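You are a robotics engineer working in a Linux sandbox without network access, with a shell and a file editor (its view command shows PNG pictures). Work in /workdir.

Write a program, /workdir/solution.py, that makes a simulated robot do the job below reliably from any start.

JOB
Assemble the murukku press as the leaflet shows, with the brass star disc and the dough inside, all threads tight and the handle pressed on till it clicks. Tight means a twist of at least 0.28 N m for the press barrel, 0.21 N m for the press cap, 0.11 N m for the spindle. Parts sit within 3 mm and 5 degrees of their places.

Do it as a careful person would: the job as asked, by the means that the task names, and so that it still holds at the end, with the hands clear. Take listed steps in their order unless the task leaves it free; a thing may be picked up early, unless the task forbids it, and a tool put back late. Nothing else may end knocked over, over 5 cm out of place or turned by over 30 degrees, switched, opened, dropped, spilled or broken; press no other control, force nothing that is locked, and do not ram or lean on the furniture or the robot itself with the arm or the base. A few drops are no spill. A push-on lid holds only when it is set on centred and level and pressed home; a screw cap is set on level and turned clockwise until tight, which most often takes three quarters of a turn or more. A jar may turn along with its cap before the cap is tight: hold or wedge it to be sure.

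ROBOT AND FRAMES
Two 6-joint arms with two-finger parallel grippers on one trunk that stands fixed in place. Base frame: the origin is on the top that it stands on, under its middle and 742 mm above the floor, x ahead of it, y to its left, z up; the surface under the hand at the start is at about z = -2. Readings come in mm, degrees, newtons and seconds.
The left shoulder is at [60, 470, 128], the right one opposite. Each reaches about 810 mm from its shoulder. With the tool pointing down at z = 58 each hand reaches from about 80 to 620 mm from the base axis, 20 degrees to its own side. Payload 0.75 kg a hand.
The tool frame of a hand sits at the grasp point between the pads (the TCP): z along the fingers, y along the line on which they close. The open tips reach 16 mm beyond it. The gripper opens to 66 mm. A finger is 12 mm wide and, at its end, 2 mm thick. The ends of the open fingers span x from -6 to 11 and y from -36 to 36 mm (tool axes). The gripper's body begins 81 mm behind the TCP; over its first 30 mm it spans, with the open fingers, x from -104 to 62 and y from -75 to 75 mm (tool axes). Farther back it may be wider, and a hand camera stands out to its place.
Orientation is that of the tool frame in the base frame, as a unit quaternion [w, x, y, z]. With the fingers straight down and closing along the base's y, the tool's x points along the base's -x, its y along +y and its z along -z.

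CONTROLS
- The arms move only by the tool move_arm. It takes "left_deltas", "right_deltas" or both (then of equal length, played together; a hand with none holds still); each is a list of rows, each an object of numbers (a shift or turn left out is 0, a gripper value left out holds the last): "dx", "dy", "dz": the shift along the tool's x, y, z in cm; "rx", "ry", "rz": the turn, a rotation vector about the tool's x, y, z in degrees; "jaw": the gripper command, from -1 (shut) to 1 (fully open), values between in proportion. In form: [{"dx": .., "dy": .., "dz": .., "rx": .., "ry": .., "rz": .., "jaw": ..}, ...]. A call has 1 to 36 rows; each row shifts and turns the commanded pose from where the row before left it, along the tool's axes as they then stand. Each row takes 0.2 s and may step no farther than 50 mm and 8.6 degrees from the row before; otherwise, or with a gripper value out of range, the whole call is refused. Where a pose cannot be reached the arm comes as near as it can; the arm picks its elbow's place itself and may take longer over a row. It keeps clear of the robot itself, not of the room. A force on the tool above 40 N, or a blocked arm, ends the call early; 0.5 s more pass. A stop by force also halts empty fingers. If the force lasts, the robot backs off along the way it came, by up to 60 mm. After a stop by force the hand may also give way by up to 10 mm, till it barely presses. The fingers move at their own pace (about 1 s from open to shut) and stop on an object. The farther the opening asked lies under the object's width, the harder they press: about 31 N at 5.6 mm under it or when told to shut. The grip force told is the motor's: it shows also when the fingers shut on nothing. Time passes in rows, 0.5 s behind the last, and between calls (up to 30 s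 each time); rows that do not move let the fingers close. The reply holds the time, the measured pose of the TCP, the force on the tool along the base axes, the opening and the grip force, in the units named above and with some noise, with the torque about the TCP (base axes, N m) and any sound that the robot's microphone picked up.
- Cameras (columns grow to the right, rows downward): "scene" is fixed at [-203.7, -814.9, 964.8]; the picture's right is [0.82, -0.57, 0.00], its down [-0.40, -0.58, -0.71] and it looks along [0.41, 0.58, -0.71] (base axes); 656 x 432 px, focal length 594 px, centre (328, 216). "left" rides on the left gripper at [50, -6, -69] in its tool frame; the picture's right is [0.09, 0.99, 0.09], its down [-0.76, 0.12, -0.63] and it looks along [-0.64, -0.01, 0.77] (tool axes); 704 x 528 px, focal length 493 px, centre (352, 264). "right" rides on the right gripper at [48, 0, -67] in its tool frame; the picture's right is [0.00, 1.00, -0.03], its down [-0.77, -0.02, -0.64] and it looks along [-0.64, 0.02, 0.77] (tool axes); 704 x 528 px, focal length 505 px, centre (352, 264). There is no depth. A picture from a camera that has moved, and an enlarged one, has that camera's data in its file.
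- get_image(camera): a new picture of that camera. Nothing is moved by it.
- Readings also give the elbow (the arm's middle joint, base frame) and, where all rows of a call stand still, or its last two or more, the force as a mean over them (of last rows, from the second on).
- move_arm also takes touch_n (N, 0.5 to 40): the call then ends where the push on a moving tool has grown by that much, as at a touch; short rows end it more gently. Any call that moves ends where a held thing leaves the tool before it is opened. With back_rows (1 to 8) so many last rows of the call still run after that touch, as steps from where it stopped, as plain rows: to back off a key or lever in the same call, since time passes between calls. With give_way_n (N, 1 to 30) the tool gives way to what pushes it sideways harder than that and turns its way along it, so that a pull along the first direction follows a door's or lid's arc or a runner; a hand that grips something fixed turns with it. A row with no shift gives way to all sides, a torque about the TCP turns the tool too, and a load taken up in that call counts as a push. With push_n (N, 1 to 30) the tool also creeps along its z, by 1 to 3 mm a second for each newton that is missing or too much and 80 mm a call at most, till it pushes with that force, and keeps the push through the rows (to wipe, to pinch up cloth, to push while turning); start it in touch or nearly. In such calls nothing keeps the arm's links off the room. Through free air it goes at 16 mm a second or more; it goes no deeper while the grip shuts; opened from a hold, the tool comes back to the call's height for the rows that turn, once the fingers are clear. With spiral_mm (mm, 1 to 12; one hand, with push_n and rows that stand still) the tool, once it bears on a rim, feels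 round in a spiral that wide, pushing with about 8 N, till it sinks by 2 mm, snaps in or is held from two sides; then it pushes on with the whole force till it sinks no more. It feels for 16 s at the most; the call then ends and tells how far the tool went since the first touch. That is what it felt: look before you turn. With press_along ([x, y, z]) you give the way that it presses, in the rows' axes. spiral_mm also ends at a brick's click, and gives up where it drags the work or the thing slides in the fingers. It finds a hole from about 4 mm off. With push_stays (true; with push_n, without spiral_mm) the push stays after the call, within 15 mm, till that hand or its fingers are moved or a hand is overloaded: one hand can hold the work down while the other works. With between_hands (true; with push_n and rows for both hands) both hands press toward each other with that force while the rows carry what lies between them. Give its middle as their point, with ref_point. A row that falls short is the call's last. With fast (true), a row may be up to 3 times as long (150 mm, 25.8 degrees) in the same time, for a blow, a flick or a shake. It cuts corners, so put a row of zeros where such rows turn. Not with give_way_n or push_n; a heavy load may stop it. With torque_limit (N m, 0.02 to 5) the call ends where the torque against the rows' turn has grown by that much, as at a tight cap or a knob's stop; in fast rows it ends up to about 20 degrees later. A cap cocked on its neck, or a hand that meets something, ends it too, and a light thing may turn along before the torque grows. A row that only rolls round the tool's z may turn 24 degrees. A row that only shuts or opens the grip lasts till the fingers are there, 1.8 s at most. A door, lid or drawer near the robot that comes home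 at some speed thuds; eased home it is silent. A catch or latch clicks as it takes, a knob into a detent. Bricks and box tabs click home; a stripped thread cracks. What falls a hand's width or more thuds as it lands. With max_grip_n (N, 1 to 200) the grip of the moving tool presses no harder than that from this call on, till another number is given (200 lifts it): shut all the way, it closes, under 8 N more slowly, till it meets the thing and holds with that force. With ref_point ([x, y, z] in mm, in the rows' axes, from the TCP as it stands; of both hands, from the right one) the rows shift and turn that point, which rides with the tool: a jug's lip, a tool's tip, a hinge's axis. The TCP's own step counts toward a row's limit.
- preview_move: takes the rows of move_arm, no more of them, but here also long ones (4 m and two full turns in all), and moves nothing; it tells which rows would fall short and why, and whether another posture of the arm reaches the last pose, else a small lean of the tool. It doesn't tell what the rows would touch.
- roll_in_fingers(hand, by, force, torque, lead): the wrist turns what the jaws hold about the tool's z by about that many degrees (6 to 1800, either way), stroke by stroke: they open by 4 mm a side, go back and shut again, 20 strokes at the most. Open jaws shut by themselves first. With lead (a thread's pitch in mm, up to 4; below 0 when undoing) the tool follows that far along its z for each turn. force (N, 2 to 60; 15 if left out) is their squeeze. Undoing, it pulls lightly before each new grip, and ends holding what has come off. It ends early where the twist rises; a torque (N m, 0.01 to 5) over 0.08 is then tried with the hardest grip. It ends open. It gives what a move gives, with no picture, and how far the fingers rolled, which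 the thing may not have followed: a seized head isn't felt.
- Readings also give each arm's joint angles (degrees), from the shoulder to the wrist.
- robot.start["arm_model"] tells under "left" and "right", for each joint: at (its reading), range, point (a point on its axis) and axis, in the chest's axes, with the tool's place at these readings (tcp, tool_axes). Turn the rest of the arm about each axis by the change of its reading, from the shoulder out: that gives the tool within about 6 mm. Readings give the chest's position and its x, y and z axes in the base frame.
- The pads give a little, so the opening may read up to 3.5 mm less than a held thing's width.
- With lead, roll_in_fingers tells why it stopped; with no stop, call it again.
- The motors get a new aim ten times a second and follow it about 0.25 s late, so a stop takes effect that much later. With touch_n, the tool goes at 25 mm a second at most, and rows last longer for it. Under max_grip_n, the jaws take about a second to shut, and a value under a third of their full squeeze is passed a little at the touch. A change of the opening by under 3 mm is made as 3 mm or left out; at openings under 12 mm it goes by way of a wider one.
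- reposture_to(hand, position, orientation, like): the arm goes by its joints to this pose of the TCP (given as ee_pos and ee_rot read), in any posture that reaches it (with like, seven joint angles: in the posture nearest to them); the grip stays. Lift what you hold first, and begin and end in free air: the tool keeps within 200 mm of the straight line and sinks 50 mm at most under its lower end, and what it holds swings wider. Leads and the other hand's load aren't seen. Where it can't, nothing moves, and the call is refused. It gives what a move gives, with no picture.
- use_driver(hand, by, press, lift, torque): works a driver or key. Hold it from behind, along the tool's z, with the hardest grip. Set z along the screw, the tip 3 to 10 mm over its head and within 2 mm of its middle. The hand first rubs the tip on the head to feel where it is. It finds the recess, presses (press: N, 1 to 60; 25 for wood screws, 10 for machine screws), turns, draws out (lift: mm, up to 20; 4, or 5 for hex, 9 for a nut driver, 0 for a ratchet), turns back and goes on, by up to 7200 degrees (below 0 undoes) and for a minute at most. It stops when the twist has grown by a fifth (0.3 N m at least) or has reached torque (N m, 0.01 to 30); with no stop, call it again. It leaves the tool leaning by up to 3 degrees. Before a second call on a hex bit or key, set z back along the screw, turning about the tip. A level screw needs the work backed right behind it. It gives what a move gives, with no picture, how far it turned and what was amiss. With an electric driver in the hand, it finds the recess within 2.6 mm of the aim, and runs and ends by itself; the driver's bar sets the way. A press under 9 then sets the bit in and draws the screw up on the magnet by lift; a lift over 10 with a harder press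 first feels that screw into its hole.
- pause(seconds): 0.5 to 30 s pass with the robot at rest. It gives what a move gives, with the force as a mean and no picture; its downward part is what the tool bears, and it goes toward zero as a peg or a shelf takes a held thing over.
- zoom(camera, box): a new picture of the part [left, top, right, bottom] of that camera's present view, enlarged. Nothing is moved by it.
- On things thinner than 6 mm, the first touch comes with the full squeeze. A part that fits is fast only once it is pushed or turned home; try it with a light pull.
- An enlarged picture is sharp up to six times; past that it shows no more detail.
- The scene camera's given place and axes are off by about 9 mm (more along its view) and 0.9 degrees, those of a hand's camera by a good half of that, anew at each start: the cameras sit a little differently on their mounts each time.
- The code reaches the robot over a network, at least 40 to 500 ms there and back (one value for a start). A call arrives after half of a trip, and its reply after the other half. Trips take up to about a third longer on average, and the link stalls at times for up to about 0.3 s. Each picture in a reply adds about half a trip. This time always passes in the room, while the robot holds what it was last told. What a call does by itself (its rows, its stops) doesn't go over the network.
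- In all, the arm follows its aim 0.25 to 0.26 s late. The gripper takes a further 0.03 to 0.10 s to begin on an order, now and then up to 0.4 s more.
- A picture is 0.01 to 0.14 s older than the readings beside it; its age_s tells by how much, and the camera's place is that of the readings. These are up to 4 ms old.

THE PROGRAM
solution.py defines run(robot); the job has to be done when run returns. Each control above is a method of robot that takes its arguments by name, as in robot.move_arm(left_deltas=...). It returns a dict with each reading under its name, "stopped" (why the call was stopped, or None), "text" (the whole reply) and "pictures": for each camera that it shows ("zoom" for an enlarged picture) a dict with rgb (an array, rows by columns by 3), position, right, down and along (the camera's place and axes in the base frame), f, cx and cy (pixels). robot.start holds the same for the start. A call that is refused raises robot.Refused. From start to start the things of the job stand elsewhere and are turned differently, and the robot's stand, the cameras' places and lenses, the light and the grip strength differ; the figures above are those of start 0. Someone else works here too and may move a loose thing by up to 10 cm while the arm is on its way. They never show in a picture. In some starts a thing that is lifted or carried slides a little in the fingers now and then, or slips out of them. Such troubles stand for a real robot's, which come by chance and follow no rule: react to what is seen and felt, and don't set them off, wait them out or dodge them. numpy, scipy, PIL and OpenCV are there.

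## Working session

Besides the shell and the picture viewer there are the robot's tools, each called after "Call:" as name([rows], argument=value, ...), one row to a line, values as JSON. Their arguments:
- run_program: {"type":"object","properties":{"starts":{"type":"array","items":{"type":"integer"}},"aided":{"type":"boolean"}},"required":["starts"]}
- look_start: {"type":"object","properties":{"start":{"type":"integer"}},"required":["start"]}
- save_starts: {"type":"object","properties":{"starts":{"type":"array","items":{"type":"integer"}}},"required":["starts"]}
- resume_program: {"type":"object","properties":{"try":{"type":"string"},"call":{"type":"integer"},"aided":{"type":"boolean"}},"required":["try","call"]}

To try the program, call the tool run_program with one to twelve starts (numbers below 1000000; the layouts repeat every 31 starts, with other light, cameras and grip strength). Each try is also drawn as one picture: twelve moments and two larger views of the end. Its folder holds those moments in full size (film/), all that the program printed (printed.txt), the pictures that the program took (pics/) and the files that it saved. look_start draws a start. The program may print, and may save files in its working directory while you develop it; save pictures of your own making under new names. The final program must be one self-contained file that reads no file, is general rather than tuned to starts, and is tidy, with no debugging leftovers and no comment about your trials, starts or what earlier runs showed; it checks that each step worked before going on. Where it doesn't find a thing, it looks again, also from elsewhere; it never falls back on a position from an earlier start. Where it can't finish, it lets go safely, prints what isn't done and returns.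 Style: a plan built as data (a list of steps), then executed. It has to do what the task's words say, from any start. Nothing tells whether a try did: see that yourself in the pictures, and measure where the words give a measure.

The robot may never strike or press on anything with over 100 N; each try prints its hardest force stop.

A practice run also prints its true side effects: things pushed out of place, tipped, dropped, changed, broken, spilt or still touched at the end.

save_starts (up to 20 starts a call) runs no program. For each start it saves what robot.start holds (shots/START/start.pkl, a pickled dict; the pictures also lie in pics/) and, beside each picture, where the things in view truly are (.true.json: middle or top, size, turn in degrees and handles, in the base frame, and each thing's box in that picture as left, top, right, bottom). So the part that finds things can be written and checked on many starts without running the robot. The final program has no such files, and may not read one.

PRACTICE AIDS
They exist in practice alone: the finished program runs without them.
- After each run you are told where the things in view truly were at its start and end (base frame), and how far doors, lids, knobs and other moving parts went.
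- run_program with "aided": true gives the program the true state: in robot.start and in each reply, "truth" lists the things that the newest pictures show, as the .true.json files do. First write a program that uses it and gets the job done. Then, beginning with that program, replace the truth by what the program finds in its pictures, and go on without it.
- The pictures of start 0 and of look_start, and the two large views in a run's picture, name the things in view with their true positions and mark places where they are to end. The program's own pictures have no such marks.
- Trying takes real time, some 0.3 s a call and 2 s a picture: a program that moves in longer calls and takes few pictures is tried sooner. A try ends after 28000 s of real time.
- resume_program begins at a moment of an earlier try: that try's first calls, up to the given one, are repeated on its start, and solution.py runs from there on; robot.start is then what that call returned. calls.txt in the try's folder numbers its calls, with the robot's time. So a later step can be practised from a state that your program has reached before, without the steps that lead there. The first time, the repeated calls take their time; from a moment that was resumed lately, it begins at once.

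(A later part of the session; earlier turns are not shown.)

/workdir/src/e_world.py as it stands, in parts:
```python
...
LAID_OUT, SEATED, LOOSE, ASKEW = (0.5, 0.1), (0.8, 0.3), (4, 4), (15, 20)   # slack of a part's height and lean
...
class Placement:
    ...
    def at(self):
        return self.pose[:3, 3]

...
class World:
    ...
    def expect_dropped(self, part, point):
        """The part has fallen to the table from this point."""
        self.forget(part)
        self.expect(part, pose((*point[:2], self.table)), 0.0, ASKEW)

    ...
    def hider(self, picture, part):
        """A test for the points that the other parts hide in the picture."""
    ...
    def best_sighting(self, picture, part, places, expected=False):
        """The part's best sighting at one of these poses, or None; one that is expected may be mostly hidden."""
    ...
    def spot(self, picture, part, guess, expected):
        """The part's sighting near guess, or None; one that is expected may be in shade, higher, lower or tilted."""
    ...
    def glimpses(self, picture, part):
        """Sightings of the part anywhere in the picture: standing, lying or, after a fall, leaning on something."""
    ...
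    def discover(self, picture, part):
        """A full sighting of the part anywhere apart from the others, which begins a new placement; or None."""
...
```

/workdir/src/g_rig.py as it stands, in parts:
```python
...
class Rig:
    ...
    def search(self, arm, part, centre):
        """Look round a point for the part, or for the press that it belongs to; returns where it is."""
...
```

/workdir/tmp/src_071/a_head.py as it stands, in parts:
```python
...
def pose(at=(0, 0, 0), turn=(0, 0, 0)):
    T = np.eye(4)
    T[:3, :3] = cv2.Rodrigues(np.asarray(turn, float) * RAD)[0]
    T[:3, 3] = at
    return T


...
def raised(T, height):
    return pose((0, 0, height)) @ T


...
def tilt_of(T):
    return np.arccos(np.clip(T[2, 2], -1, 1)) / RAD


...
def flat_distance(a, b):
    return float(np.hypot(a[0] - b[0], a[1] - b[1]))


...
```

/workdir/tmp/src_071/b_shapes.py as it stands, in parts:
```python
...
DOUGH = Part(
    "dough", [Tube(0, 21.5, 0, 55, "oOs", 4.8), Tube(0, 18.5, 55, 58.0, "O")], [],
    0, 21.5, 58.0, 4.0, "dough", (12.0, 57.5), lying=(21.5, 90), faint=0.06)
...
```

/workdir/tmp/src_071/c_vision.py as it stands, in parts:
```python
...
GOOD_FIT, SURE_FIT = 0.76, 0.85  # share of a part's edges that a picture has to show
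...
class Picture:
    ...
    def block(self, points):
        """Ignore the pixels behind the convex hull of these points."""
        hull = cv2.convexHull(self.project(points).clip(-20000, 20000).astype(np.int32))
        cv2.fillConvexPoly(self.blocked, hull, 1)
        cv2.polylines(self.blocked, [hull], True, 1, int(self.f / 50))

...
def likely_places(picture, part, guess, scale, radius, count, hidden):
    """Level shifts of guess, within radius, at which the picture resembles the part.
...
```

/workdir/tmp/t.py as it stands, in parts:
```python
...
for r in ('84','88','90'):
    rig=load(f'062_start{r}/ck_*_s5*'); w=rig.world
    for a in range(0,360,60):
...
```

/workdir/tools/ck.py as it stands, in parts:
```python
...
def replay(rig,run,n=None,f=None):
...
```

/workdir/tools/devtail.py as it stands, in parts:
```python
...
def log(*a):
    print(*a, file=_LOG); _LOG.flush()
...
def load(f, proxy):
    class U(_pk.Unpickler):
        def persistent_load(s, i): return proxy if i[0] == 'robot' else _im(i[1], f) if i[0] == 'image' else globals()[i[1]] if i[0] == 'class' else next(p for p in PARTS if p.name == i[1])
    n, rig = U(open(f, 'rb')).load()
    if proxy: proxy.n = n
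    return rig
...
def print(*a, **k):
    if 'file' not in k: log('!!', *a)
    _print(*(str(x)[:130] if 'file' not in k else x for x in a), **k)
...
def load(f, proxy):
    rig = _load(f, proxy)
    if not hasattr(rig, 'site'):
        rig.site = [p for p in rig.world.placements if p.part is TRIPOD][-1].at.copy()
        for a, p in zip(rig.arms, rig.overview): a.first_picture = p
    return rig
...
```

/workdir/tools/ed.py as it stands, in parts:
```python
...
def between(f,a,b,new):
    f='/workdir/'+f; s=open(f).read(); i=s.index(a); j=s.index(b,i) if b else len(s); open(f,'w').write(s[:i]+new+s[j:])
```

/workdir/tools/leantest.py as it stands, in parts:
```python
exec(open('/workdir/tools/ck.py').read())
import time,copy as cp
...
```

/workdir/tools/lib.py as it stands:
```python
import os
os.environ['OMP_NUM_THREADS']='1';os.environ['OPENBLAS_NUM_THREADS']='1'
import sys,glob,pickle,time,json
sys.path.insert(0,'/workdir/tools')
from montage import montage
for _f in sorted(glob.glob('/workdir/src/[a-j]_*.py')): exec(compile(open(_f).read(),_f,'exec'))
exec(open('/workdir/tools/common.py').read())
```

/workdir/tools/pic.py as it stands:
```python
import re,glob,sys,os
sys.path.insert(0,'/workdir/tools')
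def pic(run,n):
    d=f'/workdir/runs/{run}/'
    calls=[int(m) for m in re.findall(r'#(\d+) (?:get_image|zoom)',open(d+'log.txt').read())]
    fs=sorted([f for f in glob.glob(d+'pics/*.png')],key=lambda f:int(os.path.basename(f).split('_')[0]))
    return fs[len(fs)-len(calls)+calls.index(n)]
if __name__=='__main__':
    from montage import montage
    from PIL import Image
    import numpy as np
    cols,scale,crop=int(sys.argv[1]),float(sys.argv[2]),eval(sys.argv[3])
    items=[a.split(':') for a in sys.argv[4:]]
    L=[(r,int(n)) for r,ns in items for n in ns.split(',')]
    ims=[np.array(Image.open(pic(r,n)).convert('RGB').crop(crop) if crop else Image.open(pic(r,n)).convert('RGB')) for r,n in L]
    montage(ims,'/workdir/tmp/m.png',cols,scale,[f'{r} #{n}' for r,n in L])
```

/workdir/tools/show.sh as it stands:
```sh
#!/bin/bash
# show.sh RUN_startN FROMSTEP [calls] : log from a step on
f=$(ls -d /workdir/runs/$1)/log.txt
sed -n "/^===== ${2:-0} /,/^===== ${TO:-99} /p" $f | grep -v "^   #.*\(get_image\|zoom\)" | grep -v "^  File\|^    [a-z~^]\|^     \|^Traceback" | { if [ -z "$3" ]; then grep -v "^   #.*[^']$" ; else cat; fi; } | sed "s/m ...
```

```bash
cd /workdir && cat src/c_vision.py
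```

```text
# -------------------------------------------------------------------- vision

OPPONENT = np.array([[1 / 3, 1 / 3, 1 / 3], [0.8, 0, -0.8], [-0.4, 0.8, -0.4]], np.float32)
COLOURS = {                      # ranges of hue (degrees) and saturation
    "brass": ((15, 62), (0.42, 1.0)),
    "dough": ((12, 70), (0.15, 0.66)),
    "steel": ((0, 360), (0.0, 0.3)),
    "any": ((0, 360), (0.0, 1.0)),
}
GOOD_FIT, SURE_FIT = 0.76, 0.85  # share of a part's edges that a picture has to show
TOPPLED = 60.0                   # degrees of tilt


def sample(image, uv, border=cv2.BORDER_CONSTANT, method=cv2.INTER_LINEAR):
    uv = uv.astype(np.float32)
    return cv2.remap(image, uv[..., 0], uv[..., 1], method, borderMode=border)


class Picture:
    """A camera picture with the best present estimate of the camera's pose."""

    def __init__(self, data):
        self.rgb = np.ascontiguousarray(data["rgb"], np.uint8)
        self.f = float(data["f"])
        self.centre = np.array([data["cx"], data["cy"]], float) - 0.5
        self.camera = pose_from_axes(data["position"], [data["right"], data["down"], data["along"]])
        self.blocked = np.zeros(self.rgb.shape[:2], np.uint8)
        self._edge_maps = {}

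    @cached_property
    def channels(self):
        return cv2.GaussianBlur(self.rgb.astype(np.float32), (0, 0), 0.8) @ OPPONENT.T

    @cached_property
    def hsv(self):
        return cv2.cvtColor(cv2.blur(self.rgb, (3, 3)).astype(np.float32) / 255, cv2.COLOR_RGB2HSV)

    @cached_property
    def noise(self):
        step = self.channels[::3, 2::3][:, :200] - self.channels[::3, :-2:3][:, :200]
        return max(0.4, float(np.median(np.linalg.norm(step, axis=2))) / 2)

    def shed(self):
        """Free the memory of what was derived from the pixels."""
        self._edge_maps = {}
        for name in ("channels", "hsv"):
            vars(self).pop(name, None)

    @property
    def eye(self):
        return self.camera[:3, 3]

    def project(self, points):
        local = (points - self.eye) @ self.camera[:3, :3]
        return self.centre + self.f * local[..., :2] / np.maximum(local[..., 2:], 1)

    def project_edges(self, points, tangents):
        uv = self.project(points)
        along = unit(self.project(points + 0.1 * tangents) - uv)
        return uv, np.c_[along[:, 1], -along[:, 0]]

    def pixels_per_mm(self, point):
        return self.f / max(20.0, (point - self.eye) @ self.camera[:3, 2])

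    def edge_gradient(self, points, normals):
        """Pixels that each edge moves along its normal per mm that its point moves."""
        local = (points - self.eye) @ self.camera[:3, :3]
        rate = np.c_[normals, -(normals * local[:, :2]).sum(1) / local[:, 2]]
        return self.f / local[:, 2:] * rate @ self.camera[:3, :3].T

    def shows(self, uv):
        rows, columns = self.blocked.shape
        ok = np.all((uv > 4) & (uv < (columns - 5, rows - 5)), axis=-1)
        ok[ok] = self.blocked[uv[ok][:, 1].astype(int), uv[ok][:, 0].astype(int)] == 0
        return ok

    def block(self, points):
        """Ignore the pixels behind the convex hull of these points."""
        hull = cv2.convexHull(self.project(points).clip(-20000, 20000).astype(np.int32))
        cv2.fillConvexPoly(self.blocked, hull, 1)
        cv2.polylines(self.blocked, [hull], True, 1, int(self.f / 50))

    def agreement(self, uv, normals, blur):
        """How well edges with these normals fit the picture at uv, from -1 to 1."""
        if blur not in self._edge_maps:
            gx = cv2.Sobel(self.channels, cv2.CV_32F, 1, 0) / 8
            gy = cv2.Sobel(self.channels, cv2.CV_32F, 0, 1) / 8
            weight = (self.blocked == 0) / ((gx * gx + gy * gy).sum(2) + (5 * self.noise) ** 2)
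            doubled = np.dstack([(gx * gx - gy * gy).sum(2) * weight, 2 * (gx * gy).sum(2) * weight])
            self._edge_maps[blur] = cv2.GaussianBlur(doubled.astype(np.float32), (0, 0), blur)
        x, y = normals.T
        found = sample(self._edge_maps[blur], uv)
        return found[..., 0] * (x * x - y * y) + found[..., 1] * 2 * x * y

    def nearest_edges(self, uv, normals, reach):
        """Offset along each normal to the likeliest edge, and whether there is one."""
        steps = np.arange(-reach - 1, reach + 1.01, 0.5)
        across = uv[:, None] + steps[None, :, None] * normals[:, None]
        along = np.c_[-normals[:, 1], normals[:, 0]][:, None]
        strips = [sample(self.channels, across + shift * along, cv2.BORDER_REPLICATE, cv2.INTER_CUBIC)
                  for shift in (-1.5, 0, 1.5)]
        profile = sum(strips) / 3
        slope = np.linalg.norm(profile[:, 2:] - profile[:, :-2], axis=2)
        sideways = np.linalg.norm(strips[2] - strips[0], axis=2)[:, 2:-2] / 3
        before, here, after = slope[:, :-2], slope[:, 1:-1], slope[:, 2:]
        peak = (here >= before) & (here > after) & (here > 2.5 * self.noise) & (here > 1.8 * sideways)
        merit = peak * np.sqrt(here) * np.exp(-0.5 * (steps[2:-2] / (0.7 * reach)) ** 2)
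        best = np.arange(len(uv)), merit.argmax(1)
        bend = np.minimum(before[best] - 2 * here[best] + after[best], -1e-6)
        found = merit[best] > 0
        offset = steps[2:-2][best[1]] + 0.25 * (before[best] - after[best]) / bend
        return np.where(found, offset, 0.0), found

    def has_colour(self, uv, colour):
        hue, saturation, value = np.moveaxis(sample(self.hsv, uv, method=cv2.INTER_NEAREST), -1, 0)
        hues, saturations = COLOURS[colour]
        return ((hue >= hues[0]) & (hue <= hues[1]) & (value > 0.1 * (colour != "any"))
                & (saturation >= saturations[0]) & (saturation <= saturations[1]))


@dataclass(eq=False)
class Sighting:
    """An outline fitted to a picture."""
    picture: Picture
    pose: np.ndarray
    points: np.ndarray      # on the model, at scale 1
    uv: np.ndarray
    normals: np.ndarray
    weights: np.ndarray
    quality: float          # share of the edges in view that were found
    in_view: float          # share of the outline that is in view; a long one counts as whole sooner
    exposed: float          # the share that is not hidden


def fit_outline(picture, outline, guess, scale, spread, reaches, hidden=None):
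    """Fit a pose to the picture's edges; spread is how far it may be from guess."""
    T = guess
    prior = 1 / np.square(spread)
    for reach in reaches:
        points, tangents = outline(apply(inverse(T), picture.eye) / scale)
        placed = apply(T, scale * points)
        uv, normals = picture.project_edges(placed, tangents @ T[:3, :3].T)
        exposed = ~hidden(placed) if hidden else np.ones(len(placed), bool)
        seen = picture.shows(uv) & exposed
        if seen.sum() < 16:
            return None
        points, uv, normals = points[seen], uv[seen], normals[seen]
        offset, found = picture.nearest_edges(uv, normals, reach)
        uv = uv + offset[:, None] * normals
        slack = max(0.5, reach / 4)
        for _ in range(3):
            placed = apply(T, scale * points)
            miss = ((uv - picture.project(placed)) * normals).sum(1)
            weights = found / (1 + (miss / slack) ** 2) / (2 * slack) ** 2
            rate = picture.edge_gradient(placed, normals)
            jacobian = np.c_[rate, np.cross(placed - T[:3, 3], rate) * RAD]
            T = nudged(T, np.linalg.solve(jacobian.T @ (jacobian * weights[:, None]) + np.diag(prior),
                                          jacobian.T @ (weights * miss) + prior * difference(guess, T)))
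    quality = float(np.mean(found & (abs(miss) < 2 * slack)))
    shares = np.minimum([seen.sum(), exposed.sum()], 200) / min(len(seen), 200)
    return Sighting(picture, T, points, uv, normals, weights, quality, *shares)


def fit_part(picture, part, guess, scale, spread, hidden=None, within=4.0):
    """Fit a part that lies within so many mm of guess, at any turn about its axis."""
    density = picture.pixels_per_mm(apply(guess, scale * part.height * UP))
    fine = max(2.0, 0.7 * density)
    reaches = [max(fine, share * within * density) for share in (1, 0.75, 0.5, 0.3, 0, 0)]
    if part.period:
        rough = fit_outline(picture, lambda eye: part.outline(eye, True), guess, scale, spread,
                            reaches[:4], hidden)
        if rough is None:
            return None

        def merit(T):
            points, tangents = part.outline(apply(inverse(T), picture.eye) / scale)
            uv, normals = picture.project_edges(apply(T, scale * points), tangents @ T[:3, :3].T)
            return picture.agreement(uv[None], normals, 1.5).mean()

        guess = max((rough.pose @ spun(a) for a in np.arange(-part.period / 2, part.period / 2, 3)), key=merit)
        reaches = reaches[1:]
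    return fit_outline(picture, part.outline, guess, scale, spread, reaches, hidden)


def likely_places(picture, part, guess, scale, radius, count, hidden):
    """Level shifts of guess, within radius, at which the picture resembles the part.

    A toppled part that is sought far and wide may point any way.
    """
    turns = range(0, 360, 10) if count > 1 and tilt_of(guess) > TOPPLED else [0]
    tile = min(radius, 30.0)
    tiles = np.arange(-np.ceil((radius - tile) / 60), np.ceil((radius - tile) / 60) + 1) * 60
    patch = scale * np.array([part.patch[0] * toward(a) + part.patch[1] * UP for a in range(0, 360, 30)])
    places = []
    for x, y, turn in product(tiles, tiles, turns):
        T = nudged(guess, (x, y, 0, 0, 0, turn))
        top = apply(T, scale * part.height * UP)
        density = picture.pixels_per_mm(top)
        margin = (tile + (part.radius if count == 1 else 0)) * density
        uv = picture.project(top)
        if np.any(uv < -margin) or np.any(uv > np.array(picture.blocked.shape[::-1]) + margin):
            continue
        blur = 1.5 if density < 2.5 else 3.0
        steps = np.arange(-tile, tile + 0.01, max(0.6, 1.4 * blur / density))
        shifts = np.stack(np.meshgrid(steps, steps, [0.0]), -1).reshape(-1, 1, 3)
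        uv = picture.project(apply(T, patch) + shifts)
        in_view = picture.shows(uv)
        coloured = (picture.has_colour(uv, part.colour) & in_view).sum(1)
        shifts = shifts[coloured >= np.maximum(3, 0.7 * in_view.sum(1))]
        if not len(shifts):
            continue
        points, tangents = part.outline(apply(inverse(T), picture.eye) / scale, True)
        points, tangents = apply(T, scale * points), tangents @ T[:3, :3].T
        normals = picture.project_edges(points, tangents)[1]
        merit = picture.agreement(picture.project(points + shifts), normals, blur)
        merit = (merit * ~hidden(points)).mean(1)
        places.append((merit.max(), pose(shifts[merit.argmax(), 0]) @ T))
    chosen = []
    for _, T in sorted(places, key=lambda place: -place[0]):
        if len(chosen) < count and all(flat_distance(T[:3, 3], other[:3, 3]) > 8 for other in chosen):
            chosen.append(T)
    return chosen


def fit_camera_mount(pictures, told_mount, opening):
    """The camera's pose in the tool frame, from the fingers; they alone stay sharp in a blend of pictures."""
    picture = copy(pictures[0])
    picture.rgb = np.mean([other.rgb for other in pictures], axis=0).astype(np.uint8)
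    picture.camera, picture.blocked = told_mount, np.zeros_like(picture.blocked)
    picture.shed()
    points, tangents = finger_outline(opening)
    normals = picture.project_edges(points, tangents)[1]
    sideways = np.arange(-14, 14.1, 1.0)
    shifts = np.stack(np.meshgrid(sideways, sideways, np.arange(-24, 24.1, 2.0)), -1).reshape(-1, 1, 3)
    shifts = shifts @ told_mount[:3, :3].T
    merit = picture.agreement(picture.project(points + shifts), normals, 3.0).sum(1)
    fit = fit_outline(picture, lambda eye: (points, tangents), pose(shifts[merit.argmax(), 0]), 1.0,
                      (10, 10, 10, 0.5, 0.5, 0.5), (12, 6, 3, 2, 2))
    return inverse(fit.pose) @ told_mount if fit else told_mount
```

```bash
cd /workdir && cat tools/ck.py; python - <<'E'
import glob,re,numpy as np
q={}
for f in glob.glob('runs/0[5-7]*/log.txt'):
    if '074_start134' in f: continue
    for l in open(f):
        if l.strip().startswith('seen'):
            new=re.search(r"new \[(.*?)\]",l)
            for n,a,b in re.findall(r'(\w+):([\d.]+)/([\d.]+)',l):
                if new and n in new.group(1): q.setdefault(n,[]).append(float(a))
for n,v in q.items(): print(n,len(v),np.percentile(v,[0,2,5,10,25,50,90]).round(2))
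E
```

```text
exec(open('/workdir/tools/lib.py').read())
def load(f):
    f=glob.glob('/workdir/runs/'+f)[0]
    st=re.search(r'start(\d+)',f)[1]; g=f'/workdir/shots/{st}/start.pkl'; FAKE=type('R',(),dict(start=pickle.load(open(g,'rb')) if os.path.exists(g) else None))
    def im(g): return cv2.imread(g if os.path.exists(g) and g.startswith('/workdir/runs') else os.path.join(os.path.dirname(f),os.path.basename(g)),-1)
    class U(pickle.Unpickler):
        def persistent_load(s, i): return FAKE if i[0]=='robot' else im(i[1]) if i[0]=='image' else globals()[i[1]] if i[0]=='class' else next(p for p in PARTS if p.name==i[1])
    return U(open(f,'rb')).load()[1]
from pic import pic
def replay(rig,run,n=None,f=None):
    f=f or pic(run,n); arm=rig.left if 'left' in f else rig.right
    def P(f): return Picture(dict(json.load(open(f[:-4]+'.json')),rgb=cv2.imread(f)[...,::-1]))
    p=P(f); told=p.camera@inverse(inverse(arm.home_pose)@P(f'/workdir/runs/{run}/pics/000_{arm.side}.png').camera)
    e=arm.errors; arm.errors=e*0; q=arm.joints_for(told); arm.errors=e
    if n:
        for l in open(f'/workdir/runs/{run}/log.txt'):
            m=re.match(r"   #(\d+) .*'%s_deltas.* o([\d.]+) g"%arm.side,l)
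            if m and int(m[1])<n: arm.opening=float(m[2])
    arm.q=q; return arm.adopt(p,q)
def crop(im,c,h):
    c=np.clip(np.asarray(c).astype(int),h,np.array(im.shape[1::-1])-h); return im[c[1]-h:c[1]+h,c[0]-h:c[0]+h]
dough 82 [0.72 0.74 0.79 0.82 0.86 0.91 0.96]
tripod 75 [0.68 0.69 0.73 0.76 0.85 0.88 0.92]
barrel 86 [0.76 0.81 0.83 0.86 0.92 0.94 0.97]
disc 55 [0.93 0.93 0.95 0.96 0.99 1.   1.  ]
piston 54 [0.79 0.79 0.82 0.83 0.86 0.92 0.96]
cap 61 [0.84 0.85 0.86 0.88 0.89 0.91 0.96]
handle 80 [0.78 0.79 0.82 0.84 0.87 0.91 0.97]
spindle 97 [0.64 0.67 0.68 0.71 0.76 0.81 0.87]
```

```bash
cd /workdir && python tools/pic.py 3 0.6 None 074_start134:410,431,434,437,440,443 && sed -n 650,690p runs/074_start134/log.txt | cut -c1-150
```

```text
   #429 t875 move_a {'left_deltas': 2, 'max_grip_n': 200.0} p[542.1, 233.2, 90.9] F[2.1, -1.0, -7.2] M[-0.17, -0.03, 0.07] o52.6 g0.0  
   #430 t878 move_a {'left_deltas': 5} p[541.0, 219.9, 98.3] F[6.1, -2.3, -5.1] M[0.08, 0.33, -0.01] o52.6 g0.1  
   #431 get_image {'camera': 'left'} 
  seen  | cost 403.5 s 0.950 table -1.0 new [] slack [0. 0. 0. 0. 0. 0.] 10.8s
  MISSED dough 431
== checkpoint miss 431 real 1147 s
   #432 t892 move_a {'left_deltas': 12} p[539.3, 220.8, 169.6] F[11.4, -5.2, -2.0] M[0.08, 0.36, -0.05] o52.6 g0.0  
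   #433 t894 move_a {'left_deltas': 12} p[349.3, 293.4, 175.7] F[12.9, -6.8, 1.7] M[-0.15, -0.1, 0.07] o52.6 g0.1  
   #434 get_image {'camera': 'left'} 
  seen dough:0.84/1.0 | cost 404.4 s 0.950 table -1.0 new ['dough'] slack [-0.  0. -0.  0.  0. -0.] 3.0s
   #435 t899 move_a {'left_deltas': 2, 'max_grip_n': 200.0} p[349.1, 293.1, 175.9] F[12.1, -6.0, 1.9] M[-0.17, -0.18, 0.04] o52.6 g0.0  
   #436 t904 move_a {'left_deltas': 20} p[507.6, 252.9, 65.4] F[-17.7, 7.1, -0.8] M[-0.18, -0.26, -0.02] o52.6 g0.1  
   #437 get_image {'camera': 'left'} 
  seen dough:0.71/1.0 | cost 404.2 s 0.950 table -1.0 new ['dough'] slack [-0. -0. -0. -0.  0. -0.] 2.3s
   #438 t907 move_a {'left_deltas': 2, 'max_grip_n': 200.0} p[507.6, 252.9, 65.4] F[-18.2, 7.7, -2.0] M[-0.18, -0.23, 0.01] o52.6 g0.1  
   #439 t910 move_a {'left_deltas': 5} p[513.2, 251.3, 69.7] F[-8.8, 4.0, 2.4] M[0.1, 0.32, -0.01] o52.6 g0.1  
   #440 get_image {'camera': 'left'} 
  seen  | cost 404.2 s 0.950 table -1.0 new [] slack [0. 0. 0. 0. 0. 0.] 11.4s
  MISSED dough 440
   #441 t925 move_a {'left_deltas': 17} p[512.2, 252.1, 162.7] F[7.2, -3.5, -5.0] M[-0.07, 0.0, 0.01] o52.6 g0.0  
   #442 t928 move_a {'left_deltas': 11} p[354.4, 307.2, 175.1] F[11.0, -3.8, 0.1] M[-0.2, -0.24, 0.05] o52.6 g0.2  
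   #443 get_image {'camera': 'left'} 
  seen dough:0.83/1.0 | cost 405.6 s 0.950 table -1.0 new ['dough'] slack [-0.  0. -0.  0.  0. -0.] 2.5s
  MOVED murukku press leaflet [571.0, 41.0, 131.0] [575.0, 35.0, 131.0] 0
   #444 t937 move_a {'left_deltas': 24} p[540.9, 228.7, 86.5] F[-31.9, 7.6, 2.3] M[0.05, -0.26, 0.15] o50.8 g0.1  
   #445 get_image {'camera': 'left'} 
!! put the dough into the barrel: the dough has been moved
   #446 t938 move_a {'left_deltas': 2} p[540.7, 228.4, 86.4] F[-5.4, 2.0, 2.7] M[-0.07, -0.25, 0.16] o51.1 g0.1  
   #447 t939 move_a {'left_deltas': 2, 'max_grip_n': 200.0} p[540.7, 228.4, 86.4] F[-6.0, 0.8, 2.6] M[-0.12, -0.28, 0.18] o51.1 g0.0  
  MOVED murukku press leaflet [576.0, 35.0, 131.0] [572.0, 40.0, 131.0] 0
   #448 t944 move_a {'left_deltas': 18} p[546.2, 242.4, 98.4] F[3.4, -0.6, -7.1] M[-0.2, -0.21, 0.0] o52.6 g0.0  
   #449 get_image {'camera': 'left'} 
  seen  | cost 405.6 s 0.950 table -1.0 new [] slack [0. 0. 0. 0. 0. 0.] 10.2s
  MISSED dough 449
   #450 t957 move_a {'left_deltas': 12} p[545.3, 243.0, 168.6] F[21.0, -8.7, 2.8] M[0.12, 0.16, -0.02] o52.6 g0.1  
   #451 t960 move_a {'left_deltas': 11} p[376.2, 149.6, 170.1] F[5.8, -4.9, -2.4] M[-0.22, -0.28, -0.03] o52.6 g0.0  
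   #452 get_image {'camera': 'left'} 
  seen  | cost 405.6 s 0.950 table -1.0 new [] slack [0. 0. 0. 0. 0. 0.] 10.5s
  MISSED dough 452
   #453 t973 move_a {'left_deltas': 10} p[336.3, 297.4, 173.1] F[12.4, -9.2, 3.8] M[0.07, 0.31, 0.08] o52.6 g0.1  
   #454 get_image {'camera': 'left'} 
```

View /workdir/tmp/m.png

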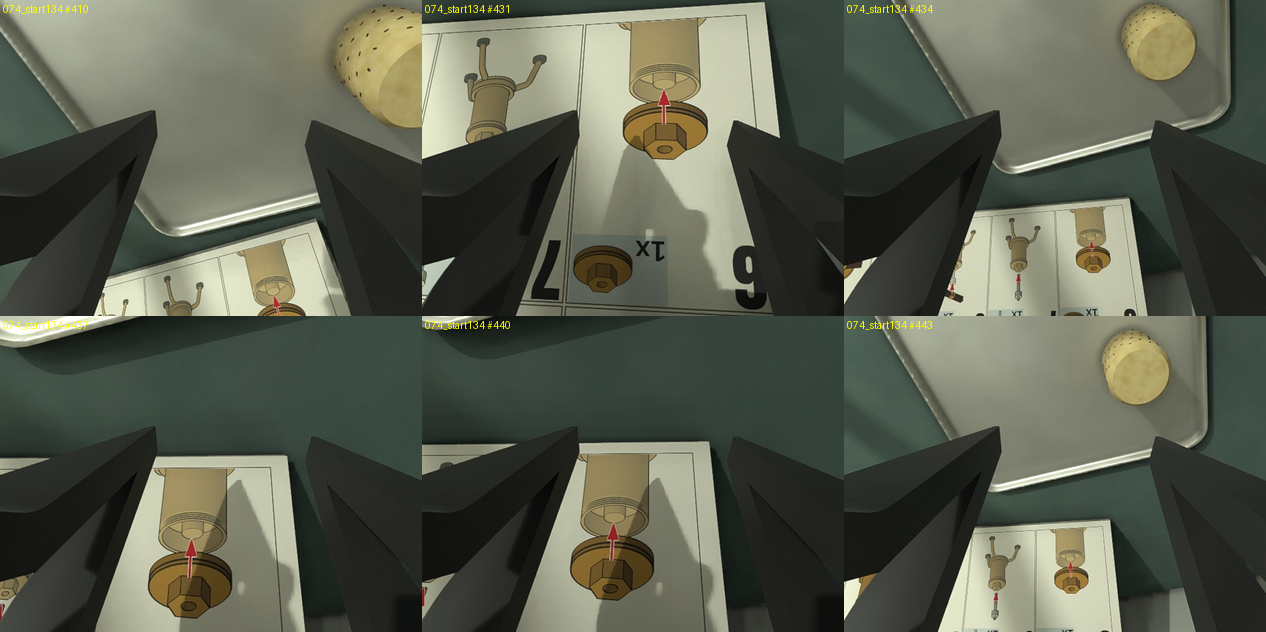

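```bash
cd /workdir && python - <<'E'
import glob,json,numpy as np
for s in range(31):
    T={}
    for f in glob.glob(f'shots/{s}/pics/*.true.json')+glob.glob(f'shots/{s}/*.true.json'):
        d=json.load(open(f))
        for t in (d if isinstance(d,list) else d.get('things',d)):
            T[t['name']]=t
    if s==0: print(T['murukku press leaflet'])
    L=T.get('murukku press leaflet')
    c=lambda t:np.array(t.get('centre') or t.get('middle'))
    xs={n:c(t)[0] for n,t in T.items() if n in('press tripod','star disc','dough roll','piston','press barrel','press cap','spindle','wooden handle')}
    print(s,c(L),L.get('size'),L.get('turn') or L.get('yaw'),'max',max(xs.values()),max(xs,key=xs.get),'dough',c(T['dough roll'])[:2] if 'dough roll' in T else None, 'gap',c(L)[0]-max(xs.values()))
E
```

```text
{'name': 'murukku press leaflet', 'centre': [626.0, -109.0, 130.0], 'size': [420.0, 193.0, 265.0], 'yaw': -94.0, 'tilt': 0, 'foot_top_z': [-2.0, 263.0], 'box': [0, 262, 372, 528]}
0 [ 626. -109.  130.] [420.0, 193.0, 265.0] -94.0 max 435.0 press barrel dough [423. 260.] gap 191.0
1 [573. -53. 129.] [420.0, 193.0, 265.0] -79.0 max 422.0 spindle dough [324. 274.] gap 151.0
2 [604.  23. 124.] [420.0, 193.0, 265.0] -84.0 max 458.0 spindle dough [367. 288.] gap 146.0
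3 [627.  47. 132.] [420.0, 193.0, 265.0] -87.0 max 396.0 press cap dough [394. 338.] gap 231.0
4 [633. 139. 130.] [420.0, 193.0, 265.0] -94.0 max 438.0 dough roll dough [438. 355.] gap 195.0
5 [552.  43. 127.] [420.0, 193.0, 265.0] -89.0 max 386.0 spindle dough [310. 312.] gap 166.0
6 [537.  44. 123.] [420.0, 193.0, 265.0] -76.0 max 418.0 spindle dough [254. 248.] gap 119.0
7 [ 596. -116.  127.] [420.0, 193.0, 265.0] -98.0 max 444.0 dough roll dough [444. 280.] gap 152.0
8 [615.  18. 125.] [420.0, 193.0, 265.0] -97.0 max 471.0 dough roll dough [471. 410.] gap 144.0
9 [574.  34. 124.] [420.0, 193.0, 265.0] -82.0 max 453.0 spindle dough [305. 332.] gap 121.0
10 [573.  61. 131.] [420.0, 193.0, 265.0] -94.0 max 389.0 press barrel dough [382. 349.] gap 184.0
11 [620.  16. 126.] [420.0, 193.0, 265.0] -98.0 max 431.0 press barrel dough [421. 277.] gap 189.0
12 [618.   8. 128.] [420.0, 193.0, 265.0] -96.0 max 451.0 press barrel dough [421. 394.] gap 167.0
13 [518. 121. 127.] [420.0, 193.0, 265.0] -80.0 max 425.0 spindle dough [239. 350.] gap 93.0
14 [589. -55. 132.] [420.0, 193.0, 265.0] -94.0 max 394.0 spindle dough [343. 350.] gap 195.0
15 [587. -66. 124.] [420.0, 193.0, 265.0] -89.0 max 382.0 press cap dough [356. 295.] gap 205.0
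16 [579.  12. 128.] [420.0, 193.0, 265.0] -85.0 max 403.0 press cap dough [369. 322.] gap 176.0
17 [539.  -3. 125.] [420.0, 193.0, 265.0] -86.0 max 395.0 spindle dough [296. 330.] gap 144.0
18 [532. -44. 128.] [420.0, 193.0, 265.0] -81.0 max 398.0 press cap dough [204. 312.] gap 134.0
19 [549.  24. 124.] [420.0, 193.0, 265.0] -84.0 max 364.0 press cap dough [250. 343.] gap 185.0
20 [ 560. -100.  131.] [420.0, 193.0, 265.0] -87.0 max 389.0 spindle dough [348. 267.] gap 171.0
21 [516.  29. 124.] [420.0, 193.0, 265.0] -80.0 max 375.0 spindle dough [265. 300.] gap 141.0
22 [566.  29. 132.] [420.0, 193.0, 265.0] -77.0 max 471.0 spindle dough [278. 287.] gap 95.0
23 [551.   0. 128.] [420.0, 193.0, 265.0] -89.0 max 374.0 spindle dough [334. 249.] gap 177.0
24 [626. -70. 123.] [420.0, 193.0, 265.0] -96.0 max 444.0 press barrel dough [440. 276.] gap 182.0
25 [558.   3. 125.] [420.0, 193.0, 265.0] -85.0 max 376.0 press cap dough [298. 304.] gap 182.0
26 [575. -32. 130.] [420.0, 193.0, 265.0] -82.0 max 412.0 spindle dough [313. 301.] gap 163.0
27 [548. -15. 129.] [420.0, 193.0, 265.0] -78.0 max 422.0 spindle dough [246. 257.] gap 126.0
28 [583. -61. 131.] [420.0, 193.0, 265.0] -88.0 max 402.0 press barrel dough [373. 271.] gap 181.0
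29 [ 616. -141.  129.] [420.0, 193.0, 265.0] -89.0 max 434.0 press barrel dough [432. 253.] gap 182.0
30 [552. -13. 132.] [420.0, 193.0, 265.0] -80.0 max 403.0 spindle dough [313. 256.] gap 149.0
```

```bash
cd /workdir && ls runs/074_start134/ck_* | tr '\n' ' '; cat > tools/phantom.py <<'E'
exec(open('/workdir/tools/ck.py').read())
import time
run='074_start134'
rig=load(run+'/ck_*_s5*'); W=rig.world
W.expect_dropped(DOUGH,np.array([354,276,43.])); known=W.current[DOUGH]
for n in (410,413,419,422,431,434,437,443,452,454,463,465,474,486,489):
    p=replay(rig,run,n)
    if len(sys.argv)>1: p.block(np.array([377,345,4.])+DOUGH.cloud)
    t=time.time()
    print(n,[(round(r),s.pose[:3,3].round(),round(tilt_of(s.pose)),'q%.2f v%.2f d%d'%(s.quality,s.in_view,np.linalg.norm(s.pose[:3,3]-p.eye))) for r,s in W.glimpses(p,DOUGH) if s],'%.0fs'%(time.time()-t))
E
python -u tools/phantom.py mask
```

```text
runs/074_start134/ck_0058_s0.pkl runs/074_start134/ck_0086_s1.pkl runs/074_start134/ck_0114_s2.pkl runs/074_start134/ck_0137_miss.pkl runs/074_start134/ck_0140_miss.pkl runs/074_start134/ck_0176_miss.pkl runs/074_start134/ck_0309_s3.pkl runs/074_start134/ck_0386_s4.pkl runs/074_start134/ck_0431_miss.pkl Traceback (most recent call last):
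  File "/workdir/tools/phantom.py", line 4, in <module>
    rig=load(run+'/ck_*_s5*'); W=rig.world
  File "<string>", line 3, in load
IndexError: list index out of range
```

```bash
cd /workdir && sed -i 's/_s5\*/_s4*/' tools/phantom.py && python -u tools/phantom.py mask
```

```text
410 [(22, array([502., 188.,  24.]), 95, 'q0.80 v1.00 d263')] 12s
413 [(22, array([505., 189.,  20.]), 91, 'q0.76 v1.00 d153')] 8s
419 [] 8s
422 [(22, array([535., 177.,  20.]), 90, 'q0.78 v1.00 d155')] 5s
431 [(22, array([644.,  37.,  20.]), 94, 'q0.81 v0.56 d293')] 9s
434 [(22, array([639.,  62.,  14.]), 95, 'q0.72 v1.00 d479')] 9s
437 [(22, array([644., 298.,  29.]), 94, 'q0.87 v0.60 d213')] 6s
443 [(22, array([537., 182.,  20.]), 91, 'q0.81 v1.00 d351')] 9s
452 [] 9s
454 [(22, array([527., 185.,  31.]), 90, 'q0.82 v1.00 d343')] 11s
463 [(22, array([784.,  24.,  22.]), 88, 'q0.72 v1.00 d391')] 10s
465 [] 11s
474 [] 9s
486 [(22, array([533., 123.,  25.]), 96, 'q0.79 v1.00 d354')] 10s
489 [(22, array([540., 123.,  21.]), 91, 'q0.79 v1.00 d156')] 8s
```

```bash
cd /workdir && python - <<'E'
exec(open('tools/ed.py').read())
between('src/e_world.py','    def glimpses(','    def discover(','''    def glimpses(self, picture, part):
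        """Sightings of the part anywhere in the picture: standing, lying or, after a fall, leaning on something.

        The leaflet's drawings look like lying parts, so these are not sought much farther ahead than they stood.
        """
        known, hidden = self.current.get(part), self.hider(picture, part)
        stances = [(known.rest if known and not known.toppled else part.rest, 0, 810)]
        if known and part.lying and part not in self.mounted:
            stood = [placement.at[0] for placement in self.placements if placement.part is part]
            stances.append((self.scale * part.lying[0] + 2, part.lying[1], max(350, *stood) + 50))
        for rest, tilt, farthest in stances:
            guess = pose((farthest - 510, 0, self.table + rest), (0, tilt, 0))
            places = likely_places(picture, part, guess, self.scale, 510, 6, hidden)
            yield rest, self.best_sighting(picture, part, places)
            for place in places[:3]:
                if known and known.slack == ASKEW and flat_distance(place[:3, 3], known.at) < 200:
                    leaning = self.spot(picture, part, raised(place, 4), expected=True)
                    if leaning and leaning.quality > SURE_FIT - part.faint:
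                        yield rest, leaning

''')
E
sed -n 132,168p src/e_world.py; cat tools/ed.py; python tools/build.py dev script=dev/drop3.py; python -u tools/phantom.py mask
```

```text
            guesses += [nudged(guess, np.r_[0, 0, 0, 11 * toward(a)]) for a in range(0, 360, 60)]
        places = (place for T in guesses for place in likely_places(picture, shape, T, self.scale, 30, 1, hidden))
        return self.best_sighting(picture, part, places, expected)

    def glimpses(self, picture, part):
        """Sightings of the part anywhere in the picture: standing, lying or, after a fall, leaning on something.

        The leaflet's drawings look like lying parts, so these are not sought much farther ahead than they stood.
        """
        known, hidden = self.current.get(part), self.hider(picture, part)
        stances = [(known.rest if known and not known.toppled else part.rest, 0, 810)]
        if known and part.lying and part not in self.mounted:
            stood = [placement.at[0] for placement in self.placements if placement.part is part]
            stances.append((self.scale * part.lying[0] + 2, part.lying[1], max(350, *stood) + 50))
        for rest, tilt, farthest in stances:
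            guess = pose((farthest - 510, 0, self.table + rest), (0, tilt, 0))
            places = likely_places(picture, part, guess, self.scale, 510, 6, hidden)
            yield rest, self.best_sighting(picture, part, places)
            for place in places[:3]:
                if known and known.slack == ASKEW and flat_distance(place[:3, 3], known.at) < 200:
                    leaning = self.spot(picture, part, raised(place, 4), expected=True)
                    if leaning and leaning.quality > SURE_FIT - part.faint:
                        yield rest, leaning

    def discover(self, picture, part):
        """A full sighting of the part anywhere apart from the others, which begins a new placement; or None."""
        others = [other.at for other in self.current.values() if other.part is not part]
        for rest, sighting in self.glimpses(picture, part):
            if sighting and min(sighting.in_view, sighting.quality) > 0.7:
                at = sighting.pose[:3, 3]
                apart = tilt_of(sighting.pose) > TOPPLED or all(np.linalg.norm(at - other) > 25 for other in others)
                if apart and np.linalg.norm(at - picture.eye) < SIGHT:
                    self.expect(part, sighting.pose, rest, self.slack_once_moved(part))
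                    return sighting
        return None

    def track(self, picture, part, top):
def sub(f,a,b):
    f='/workdir/'+f; s=open(f).read(); assert s.count(a)==1,(f,a,s.count(a)); open(f,'w').write(s.replace(a,b))
def between(f,a,b,new):
    f='/workdir/'+f; s=open(f).read(); i=s.index(a); j=s.index(b,i) if b else len(s); open(f,'w').write(s[:i]+new+s[j:])
{}
410 [] 7s
413 [] 5s
419 [(22, array([400., 218.,  44.]), 89, 'q0.93 v0.38 d128')] 2s
422 [(22, array([400., 219.,  29.]), 84, 'q0.97 v0.54 d115')] 3s
431 [] 1s
434 [] 6s
437 [(22, array([400., 205.,  10.]), 90, 'q0.90 v0.50 d152')] 2s
443 [] 6s
452 [] 6s
454 [] 7s
463 [] 1s
465 [] 6s
474 [] 2s
486 [] 6s
489 [] 1s
```

```bash
cd /workdir && W=170 tools/show.sh 074_start131 1 | grep -v "settled\|seen" | head -70; echo; W=170 TO=4 tools/show.sh 074_start136 3 | grep -v "settled\|seen" | head -50
```

```text
===== 1 stand the tripod within reach
 MOVED press tripod [364.0, -21.0, 34.0] [405.0, -55.0, 34.0] 0
!! stand the tripod within reach: stopped in row 11 (right hand): the held thing left the tool; the commanded pose is now the measured one
 DIP 2.3 [0.85 -.63 -1.74]
 INSPECT tripod proud -.41 tilt .2 [152.35 -77.72 -5.53] moved [0.35 -1.72] vs truth (([2.34, -3.1 , -.53]), 0) tripod yaw 127.0
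== checkpoint s1 91 real 298 s
===== 2 lay the star disc into the ring
 DIP 3.2 [0.19 1.58 -2.48]
!! lay the star disc into the ring: stopped in row 10 (left hand): the held thing left the tool; the commanded pose is now the measured one
 DIP 3.5 [-.01 .67 -1.23]
 LOAD star disc foot [4.84 -.07 16.91] lean [-12.1 -. ] moved [-.06 -1.36 .01] q .99 .99 3 vs truth (([4.88, -2.19, -.03]), 0)
 LOAD star disc foot [4.88 -.1 16.85] lean [-12.17 .11] moved [0.03 -.03 -.05] q .94 .96 3 vs truth (([3.58, -3.08, .79]), 3)
 LOAD star disc foot [4.93 -.07 16.76] lean [-12.27 .12] moved [0.05 .03 -.09] q 1.0 1.0 3 vs truth (([2.5 , -2.5 , -.74]), 0)
 DRIFT [-.36 .03] [0.79] offset [0.14 -.46 6.39]
 DIP 6.4 [0.63 . -5.46]
 LOAD star disc foot [4.98 -.09 16.65] lean [-12.3 .08] moved [0.05 -.02 -.11] q .93 .93 3 vs truth (([3.09, -2.44, -.1 ]), 1)
 DRIFT [-.14 .02] [0.9] offset [0.52 -.38 1.04]
 MOVED star disc [150.0, -76.0, 76.0] [150.0, -76.0, 64.0] 0
 INSPECT star disc proud 1.00 tilt .7 [153.43 -78.58 62.73] moved [0.72 -.52] vs truth (([3.44, -2.6 , -.27]), 0) tripod yaw 127.0
== checkpoint s2 143 real 422 s
===== 3 set the barrel into the ring
SABOTAGE barrel 8 [314.11 124.48 42.59] lies [378.0, 207.0, 28.0] 90
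!! set the barrel into the ring: sabotage
 MISSED barrel 165
== checkpoint miss 165 real 488 s
 LOAD barrel foot [-58.6 .25 39.15] lean [51.87 -.21] moved [-.43 .04 .14] q 1.0 1.0 2 vs truth (([3.96, -2.32, -. ]), 1)
 DIP 5.9 [-.88 1.54 -6.07]
SABOTAGE barrel 9 [253.57 61.86 33.02] lies [213.0, 82.0, 38.0] 0
!! set the barrel into the ring: sabotage
 LOAD barrel foot [24.75 -.01 77.3 ] lean [-19.16 . ] moved [0.03 -.27 .17] q .99 .99 2 vs truth (([4.27, -4.32, .21]), 0)
 LOAD barrel foot [24.73 -.02 77.3 ] lean [-19.18 .01] moved [-.02 -.01 . ] q 1.0 1.0 2 vs truth (([3.26, -3.21, -.79]), 0)
 LOAD barrel foot [24.72 -.03 77.3 ] lean [-19.19 .02] moved [-.01 -.01 -. ] q .99 .99 2 vs truth (([2.48, -2.85, -.18]), 0)
 DRIFT [0. .] [0] offset [-.24 -.47 4.76]
 DIP 6.8 [0.01 1.05 -6.36]
 LOAD barrel foot [23.9 -.08 77.61] lean [-18.47 .07] moved [-.83 -.06 .31] q 1.0 1.0 2 vs truth (([3.51, -2.51, -.58]), 0)
 DRIFT [0. .] [0] offset [-.14 -.31 -1.63]
 INSPECT barrel proud -.24 tilt .3 [152.15 -78.39 71.98] moved [-.44 -.28] vs truth (([3.38, -3.39, -.02]), 0) tripod yaw 127.0
== checkpoint s3 235 real 673 s
===== 4 screw the barrel tight
 STROKE 0 -152..155 [151.74 -78.77 151.18] [-.43 -1.42 -2.66] 57.4 m.04 m.03 m.03 m.04 .11 .06 .05 .09 .06 .10 .09 .06 .10 .10 .12
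 BETWEEN barrel [-.08 -.54 -.58] q .98 n 157 in tool [1.83 .42 14.12]
 STROKE 0 -160..148 [151.33 -79.44 150.73] [-.29 -.23 -2.26] 57.1 .05 .08 .10 .08 .08 .07 .10 .11 .05 .04 .08
 BETWEEN barrel [0.15 -.49 -.86] q .99 n 163 in tool [0.23 .54 16.01]
 STROKE 0 -152..155 [150.85 -80.58 148.72] [0.29 -1.25 -2.36] 56.4 .12 .13 .06 .04 .05 .10 .06 .12 .04 .06 .12
 BETWEEN barrel [-.1 -.02 -.71] q .97 n 159 in tool [1.33 .18 15.5 ]
 STROKE 2 -160..-50 [150.66 -81.53 147.42] [0.32 -.07 -1.29] 56.4 .13 .07 .09 .56
 INSPECT barrel proud .86 tilt .0 [151.7 -82.14 65.69] moved [0.78 -.55] vs truth (([3.69, -3.17, -.31]), 0) tripod yaw 121.0
== checkpoint s4 314 real 813 s
===== 5 put the dough into the barrel
SABOTAGE dough 15 [239.43 36.35 38.05] lies [334.0, 93.0, 17.0] 90
!! put the dough into the barrel: sabotage
 MISSED dough 338
== checkpoint miss 338 real 873 s
 MISSED dough 341
== checkpoint miss 341 real 894 s
 MISSED dough 343
== checkpoint miss 343 real 916 s
 LOAD dough foot [39.27 -.43 40.56] lean [-44.39 .76] moved [0.8 -.95 -.37] q .96 .99 2 vs truth (([5.66, -1.07, -.07]), 179)
 DIP 6.1 [-1.67 1.5 -4.54]
 DOUGHREL believed [4.45 189.58 -127.19] [0.31 -.48] true (([3., 188., -84.]), 180)
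 LOAD dough foot [21.36 1.38 57.02] lean [-24.86 -1.21] moved [-1.83 -1.26 1.65] q .28 .84 253 vs truth (([4.67, -5.04, -1.48]), 180)
 LOAD dough foot [23.44 .33 55.01] lean [-25.67 -.6 ] moved [2.08 -1.05 -2.01] q .76 .93 2 vs truth (([2.99, -2.5 , 1.4 ]), 178)
 LOAD dough foot [23.69 .2 54.74] lean [-25.79 -.37] moved [0.25 -.12 -.26] q .96 .96 2 vs truth (([3.08, -2.54, .25]), 180)
 DRIFT [0. .] [0] offset [-.65 .68 5.32]
 DIP 13.3 [0.5 -.08 -15.94]
 DOUGHREL believed [0.41 .22 -6.39] [-.07 .13] true (([1., -1., 37.]), 180)
 MOVED dough roll [149.0, -80.0, 147.0] [148.0, -83.0, 96.0] 180
 INSPECT dough proud 2.19 tilt 6.2 [152.23 -80.08 66.72] moved [0.68 1.94] vs truth (([3.46, -.13, .55]), 180) tripod yaw 121.0
 DOUGHEND [0. -4. -14.]
== checkpoint s5 393 real 1067 s

===== 3 set the barrel into the ring
SABOTAGE barrel 8 [316.63 202.29 40.4 ] lies [376.0, 303.0, 29.0] 90
!! set the barrel into the ring: sabotage
 LOAD barrel foot [39.31 1.36 71.38] lean [-29.8 -1.15] moved [-17.34 1.31 14.95] q .56 .95 76 vs truth (([0.75, 3.35, 9.07]), 162)
 DIP 4.2 [-1.82 1. -3.91]
SABOTAGE barrel 14 [148.5 81.98 60.92] lies [160.0, 143.0, 25.0] 90
!! set the barrel into the ring: sabotage
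 MISSED barrel 163
== checkpoint miss 163 real 477 s
 MOVED press tripod [127.0, -104.0, 36.0] [127.0, -107.0, 36.0] 0
 MOVED star disc [126.0, -85.0, 68.0] [126.0, -88.0, 68.0] 0
!! set the barrel into the ring: stopped in row 2 (left hand): the force on the tool passed its limit at 59 N (the readings are from after the stop); the commanded pose i
!! set the barrel into the ring: stopped in row 2 (left hand): the force on the tool passed its limit at 48 N (the readings are from after the stop); the commanded pose i
!! set the barrel into the ring: stopped in row 2 (left hand): the force on the tool passed its limit at 54 N (the readings are from after the stop); the commanded pose i
 LOAD barrel foot [-50.76 -.1 -25.64] lean [47.27 .04] moved [-.72 .29 .3 ] q 1.0 1.0 2 vs truth (([0.8 , .27, .9 ]), 89)
 DIP 5.7 [-.79 1.02 -3.28]
 MOVED press barrel [202.0, 121.0, 28.0] [204.0, 121.0, 25.0] 90
 MOVED press barrel [204.0, 121.0, 25.0] [200.0, 121.0, 25.0] 90
 LOAD barrel foot [55.95 .57 59.39] lean [-42.38 -.48] moved [-1.85 -.52 2.95] q .2 .97 2 vs truth (([0.3 , 3.59, 2.76]), 2)
 DIP 5.5 [0.39 3.16 -6.08]
 LOAD barrel foot [23.95 -.12 79.15] lean [-18.67 .06] moved [-.29 .31 .12] q .99 .99 2 vs truth (([1.6 , 3.31, 1.82]), 1)
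 LOAD barrel foot [24.02 -.07 79.14] lean [-18.68 .02] moved [0.06 .05 -.01] q .98 .98 2 vs truth (([3.08, 3.34, 3.28]), 3)
 LOAD barrel foot [24.01 -.07 79.15] lean [-18.67 .02] moved [-.01 .01 .01] q .98 .98 2 vs truth (([2.87, 2.96, 1.16]), 0)
 DRIFT [0. .] [0] offset [0.16 -.54 6.11]
 DIP 8.3 [-1.05 -.61 -5.81]
 LOAD barrel foot [23.99 -.07 79.15] lean [-18.67 .02] moved [-.02 -. -. ] q .97 .98 2 vs truth (([3.01, 3.13, 2.36]), 1)
 DRIFT [0. .] [0] offset [-.9 -1.17 .31]
 LANDED [-.9 -1.17 .31] next [0. .]
 LOAD barrel foot [23.91 -.09 79.18] lean [-18.59 .04] moved [-.08 -.02 .04] q .98 .98 2 vs truth (([2.65, 2.88, 1.38]), 0)
 DRIFT [0. .] [0] offset [0.05 -.79 6.32]
 DIP 8.5 [-.22 2.56 -6.72]
 LOAD barrel foot [24.44 -.09 78.97] lean [-19.02 .04] moved [0.53 -. -.21] q .96 .96 2 vs truth (([2.47, 3.02, 1.68]), 1)
 DRIFT [0. .] [0] offset [-.24 2.34 -.36]
 INSPECT barrel proud -1.97 tilt .1 [129.23 -88.37 76.1 ] moved [-.5 -1.14] vs truth (([2.18, 2.54, 1.1 ]), 0) tripod yaw 178.0
== checkpoint s3 269 real 757 s
===== 4 screw the barrel tight
```

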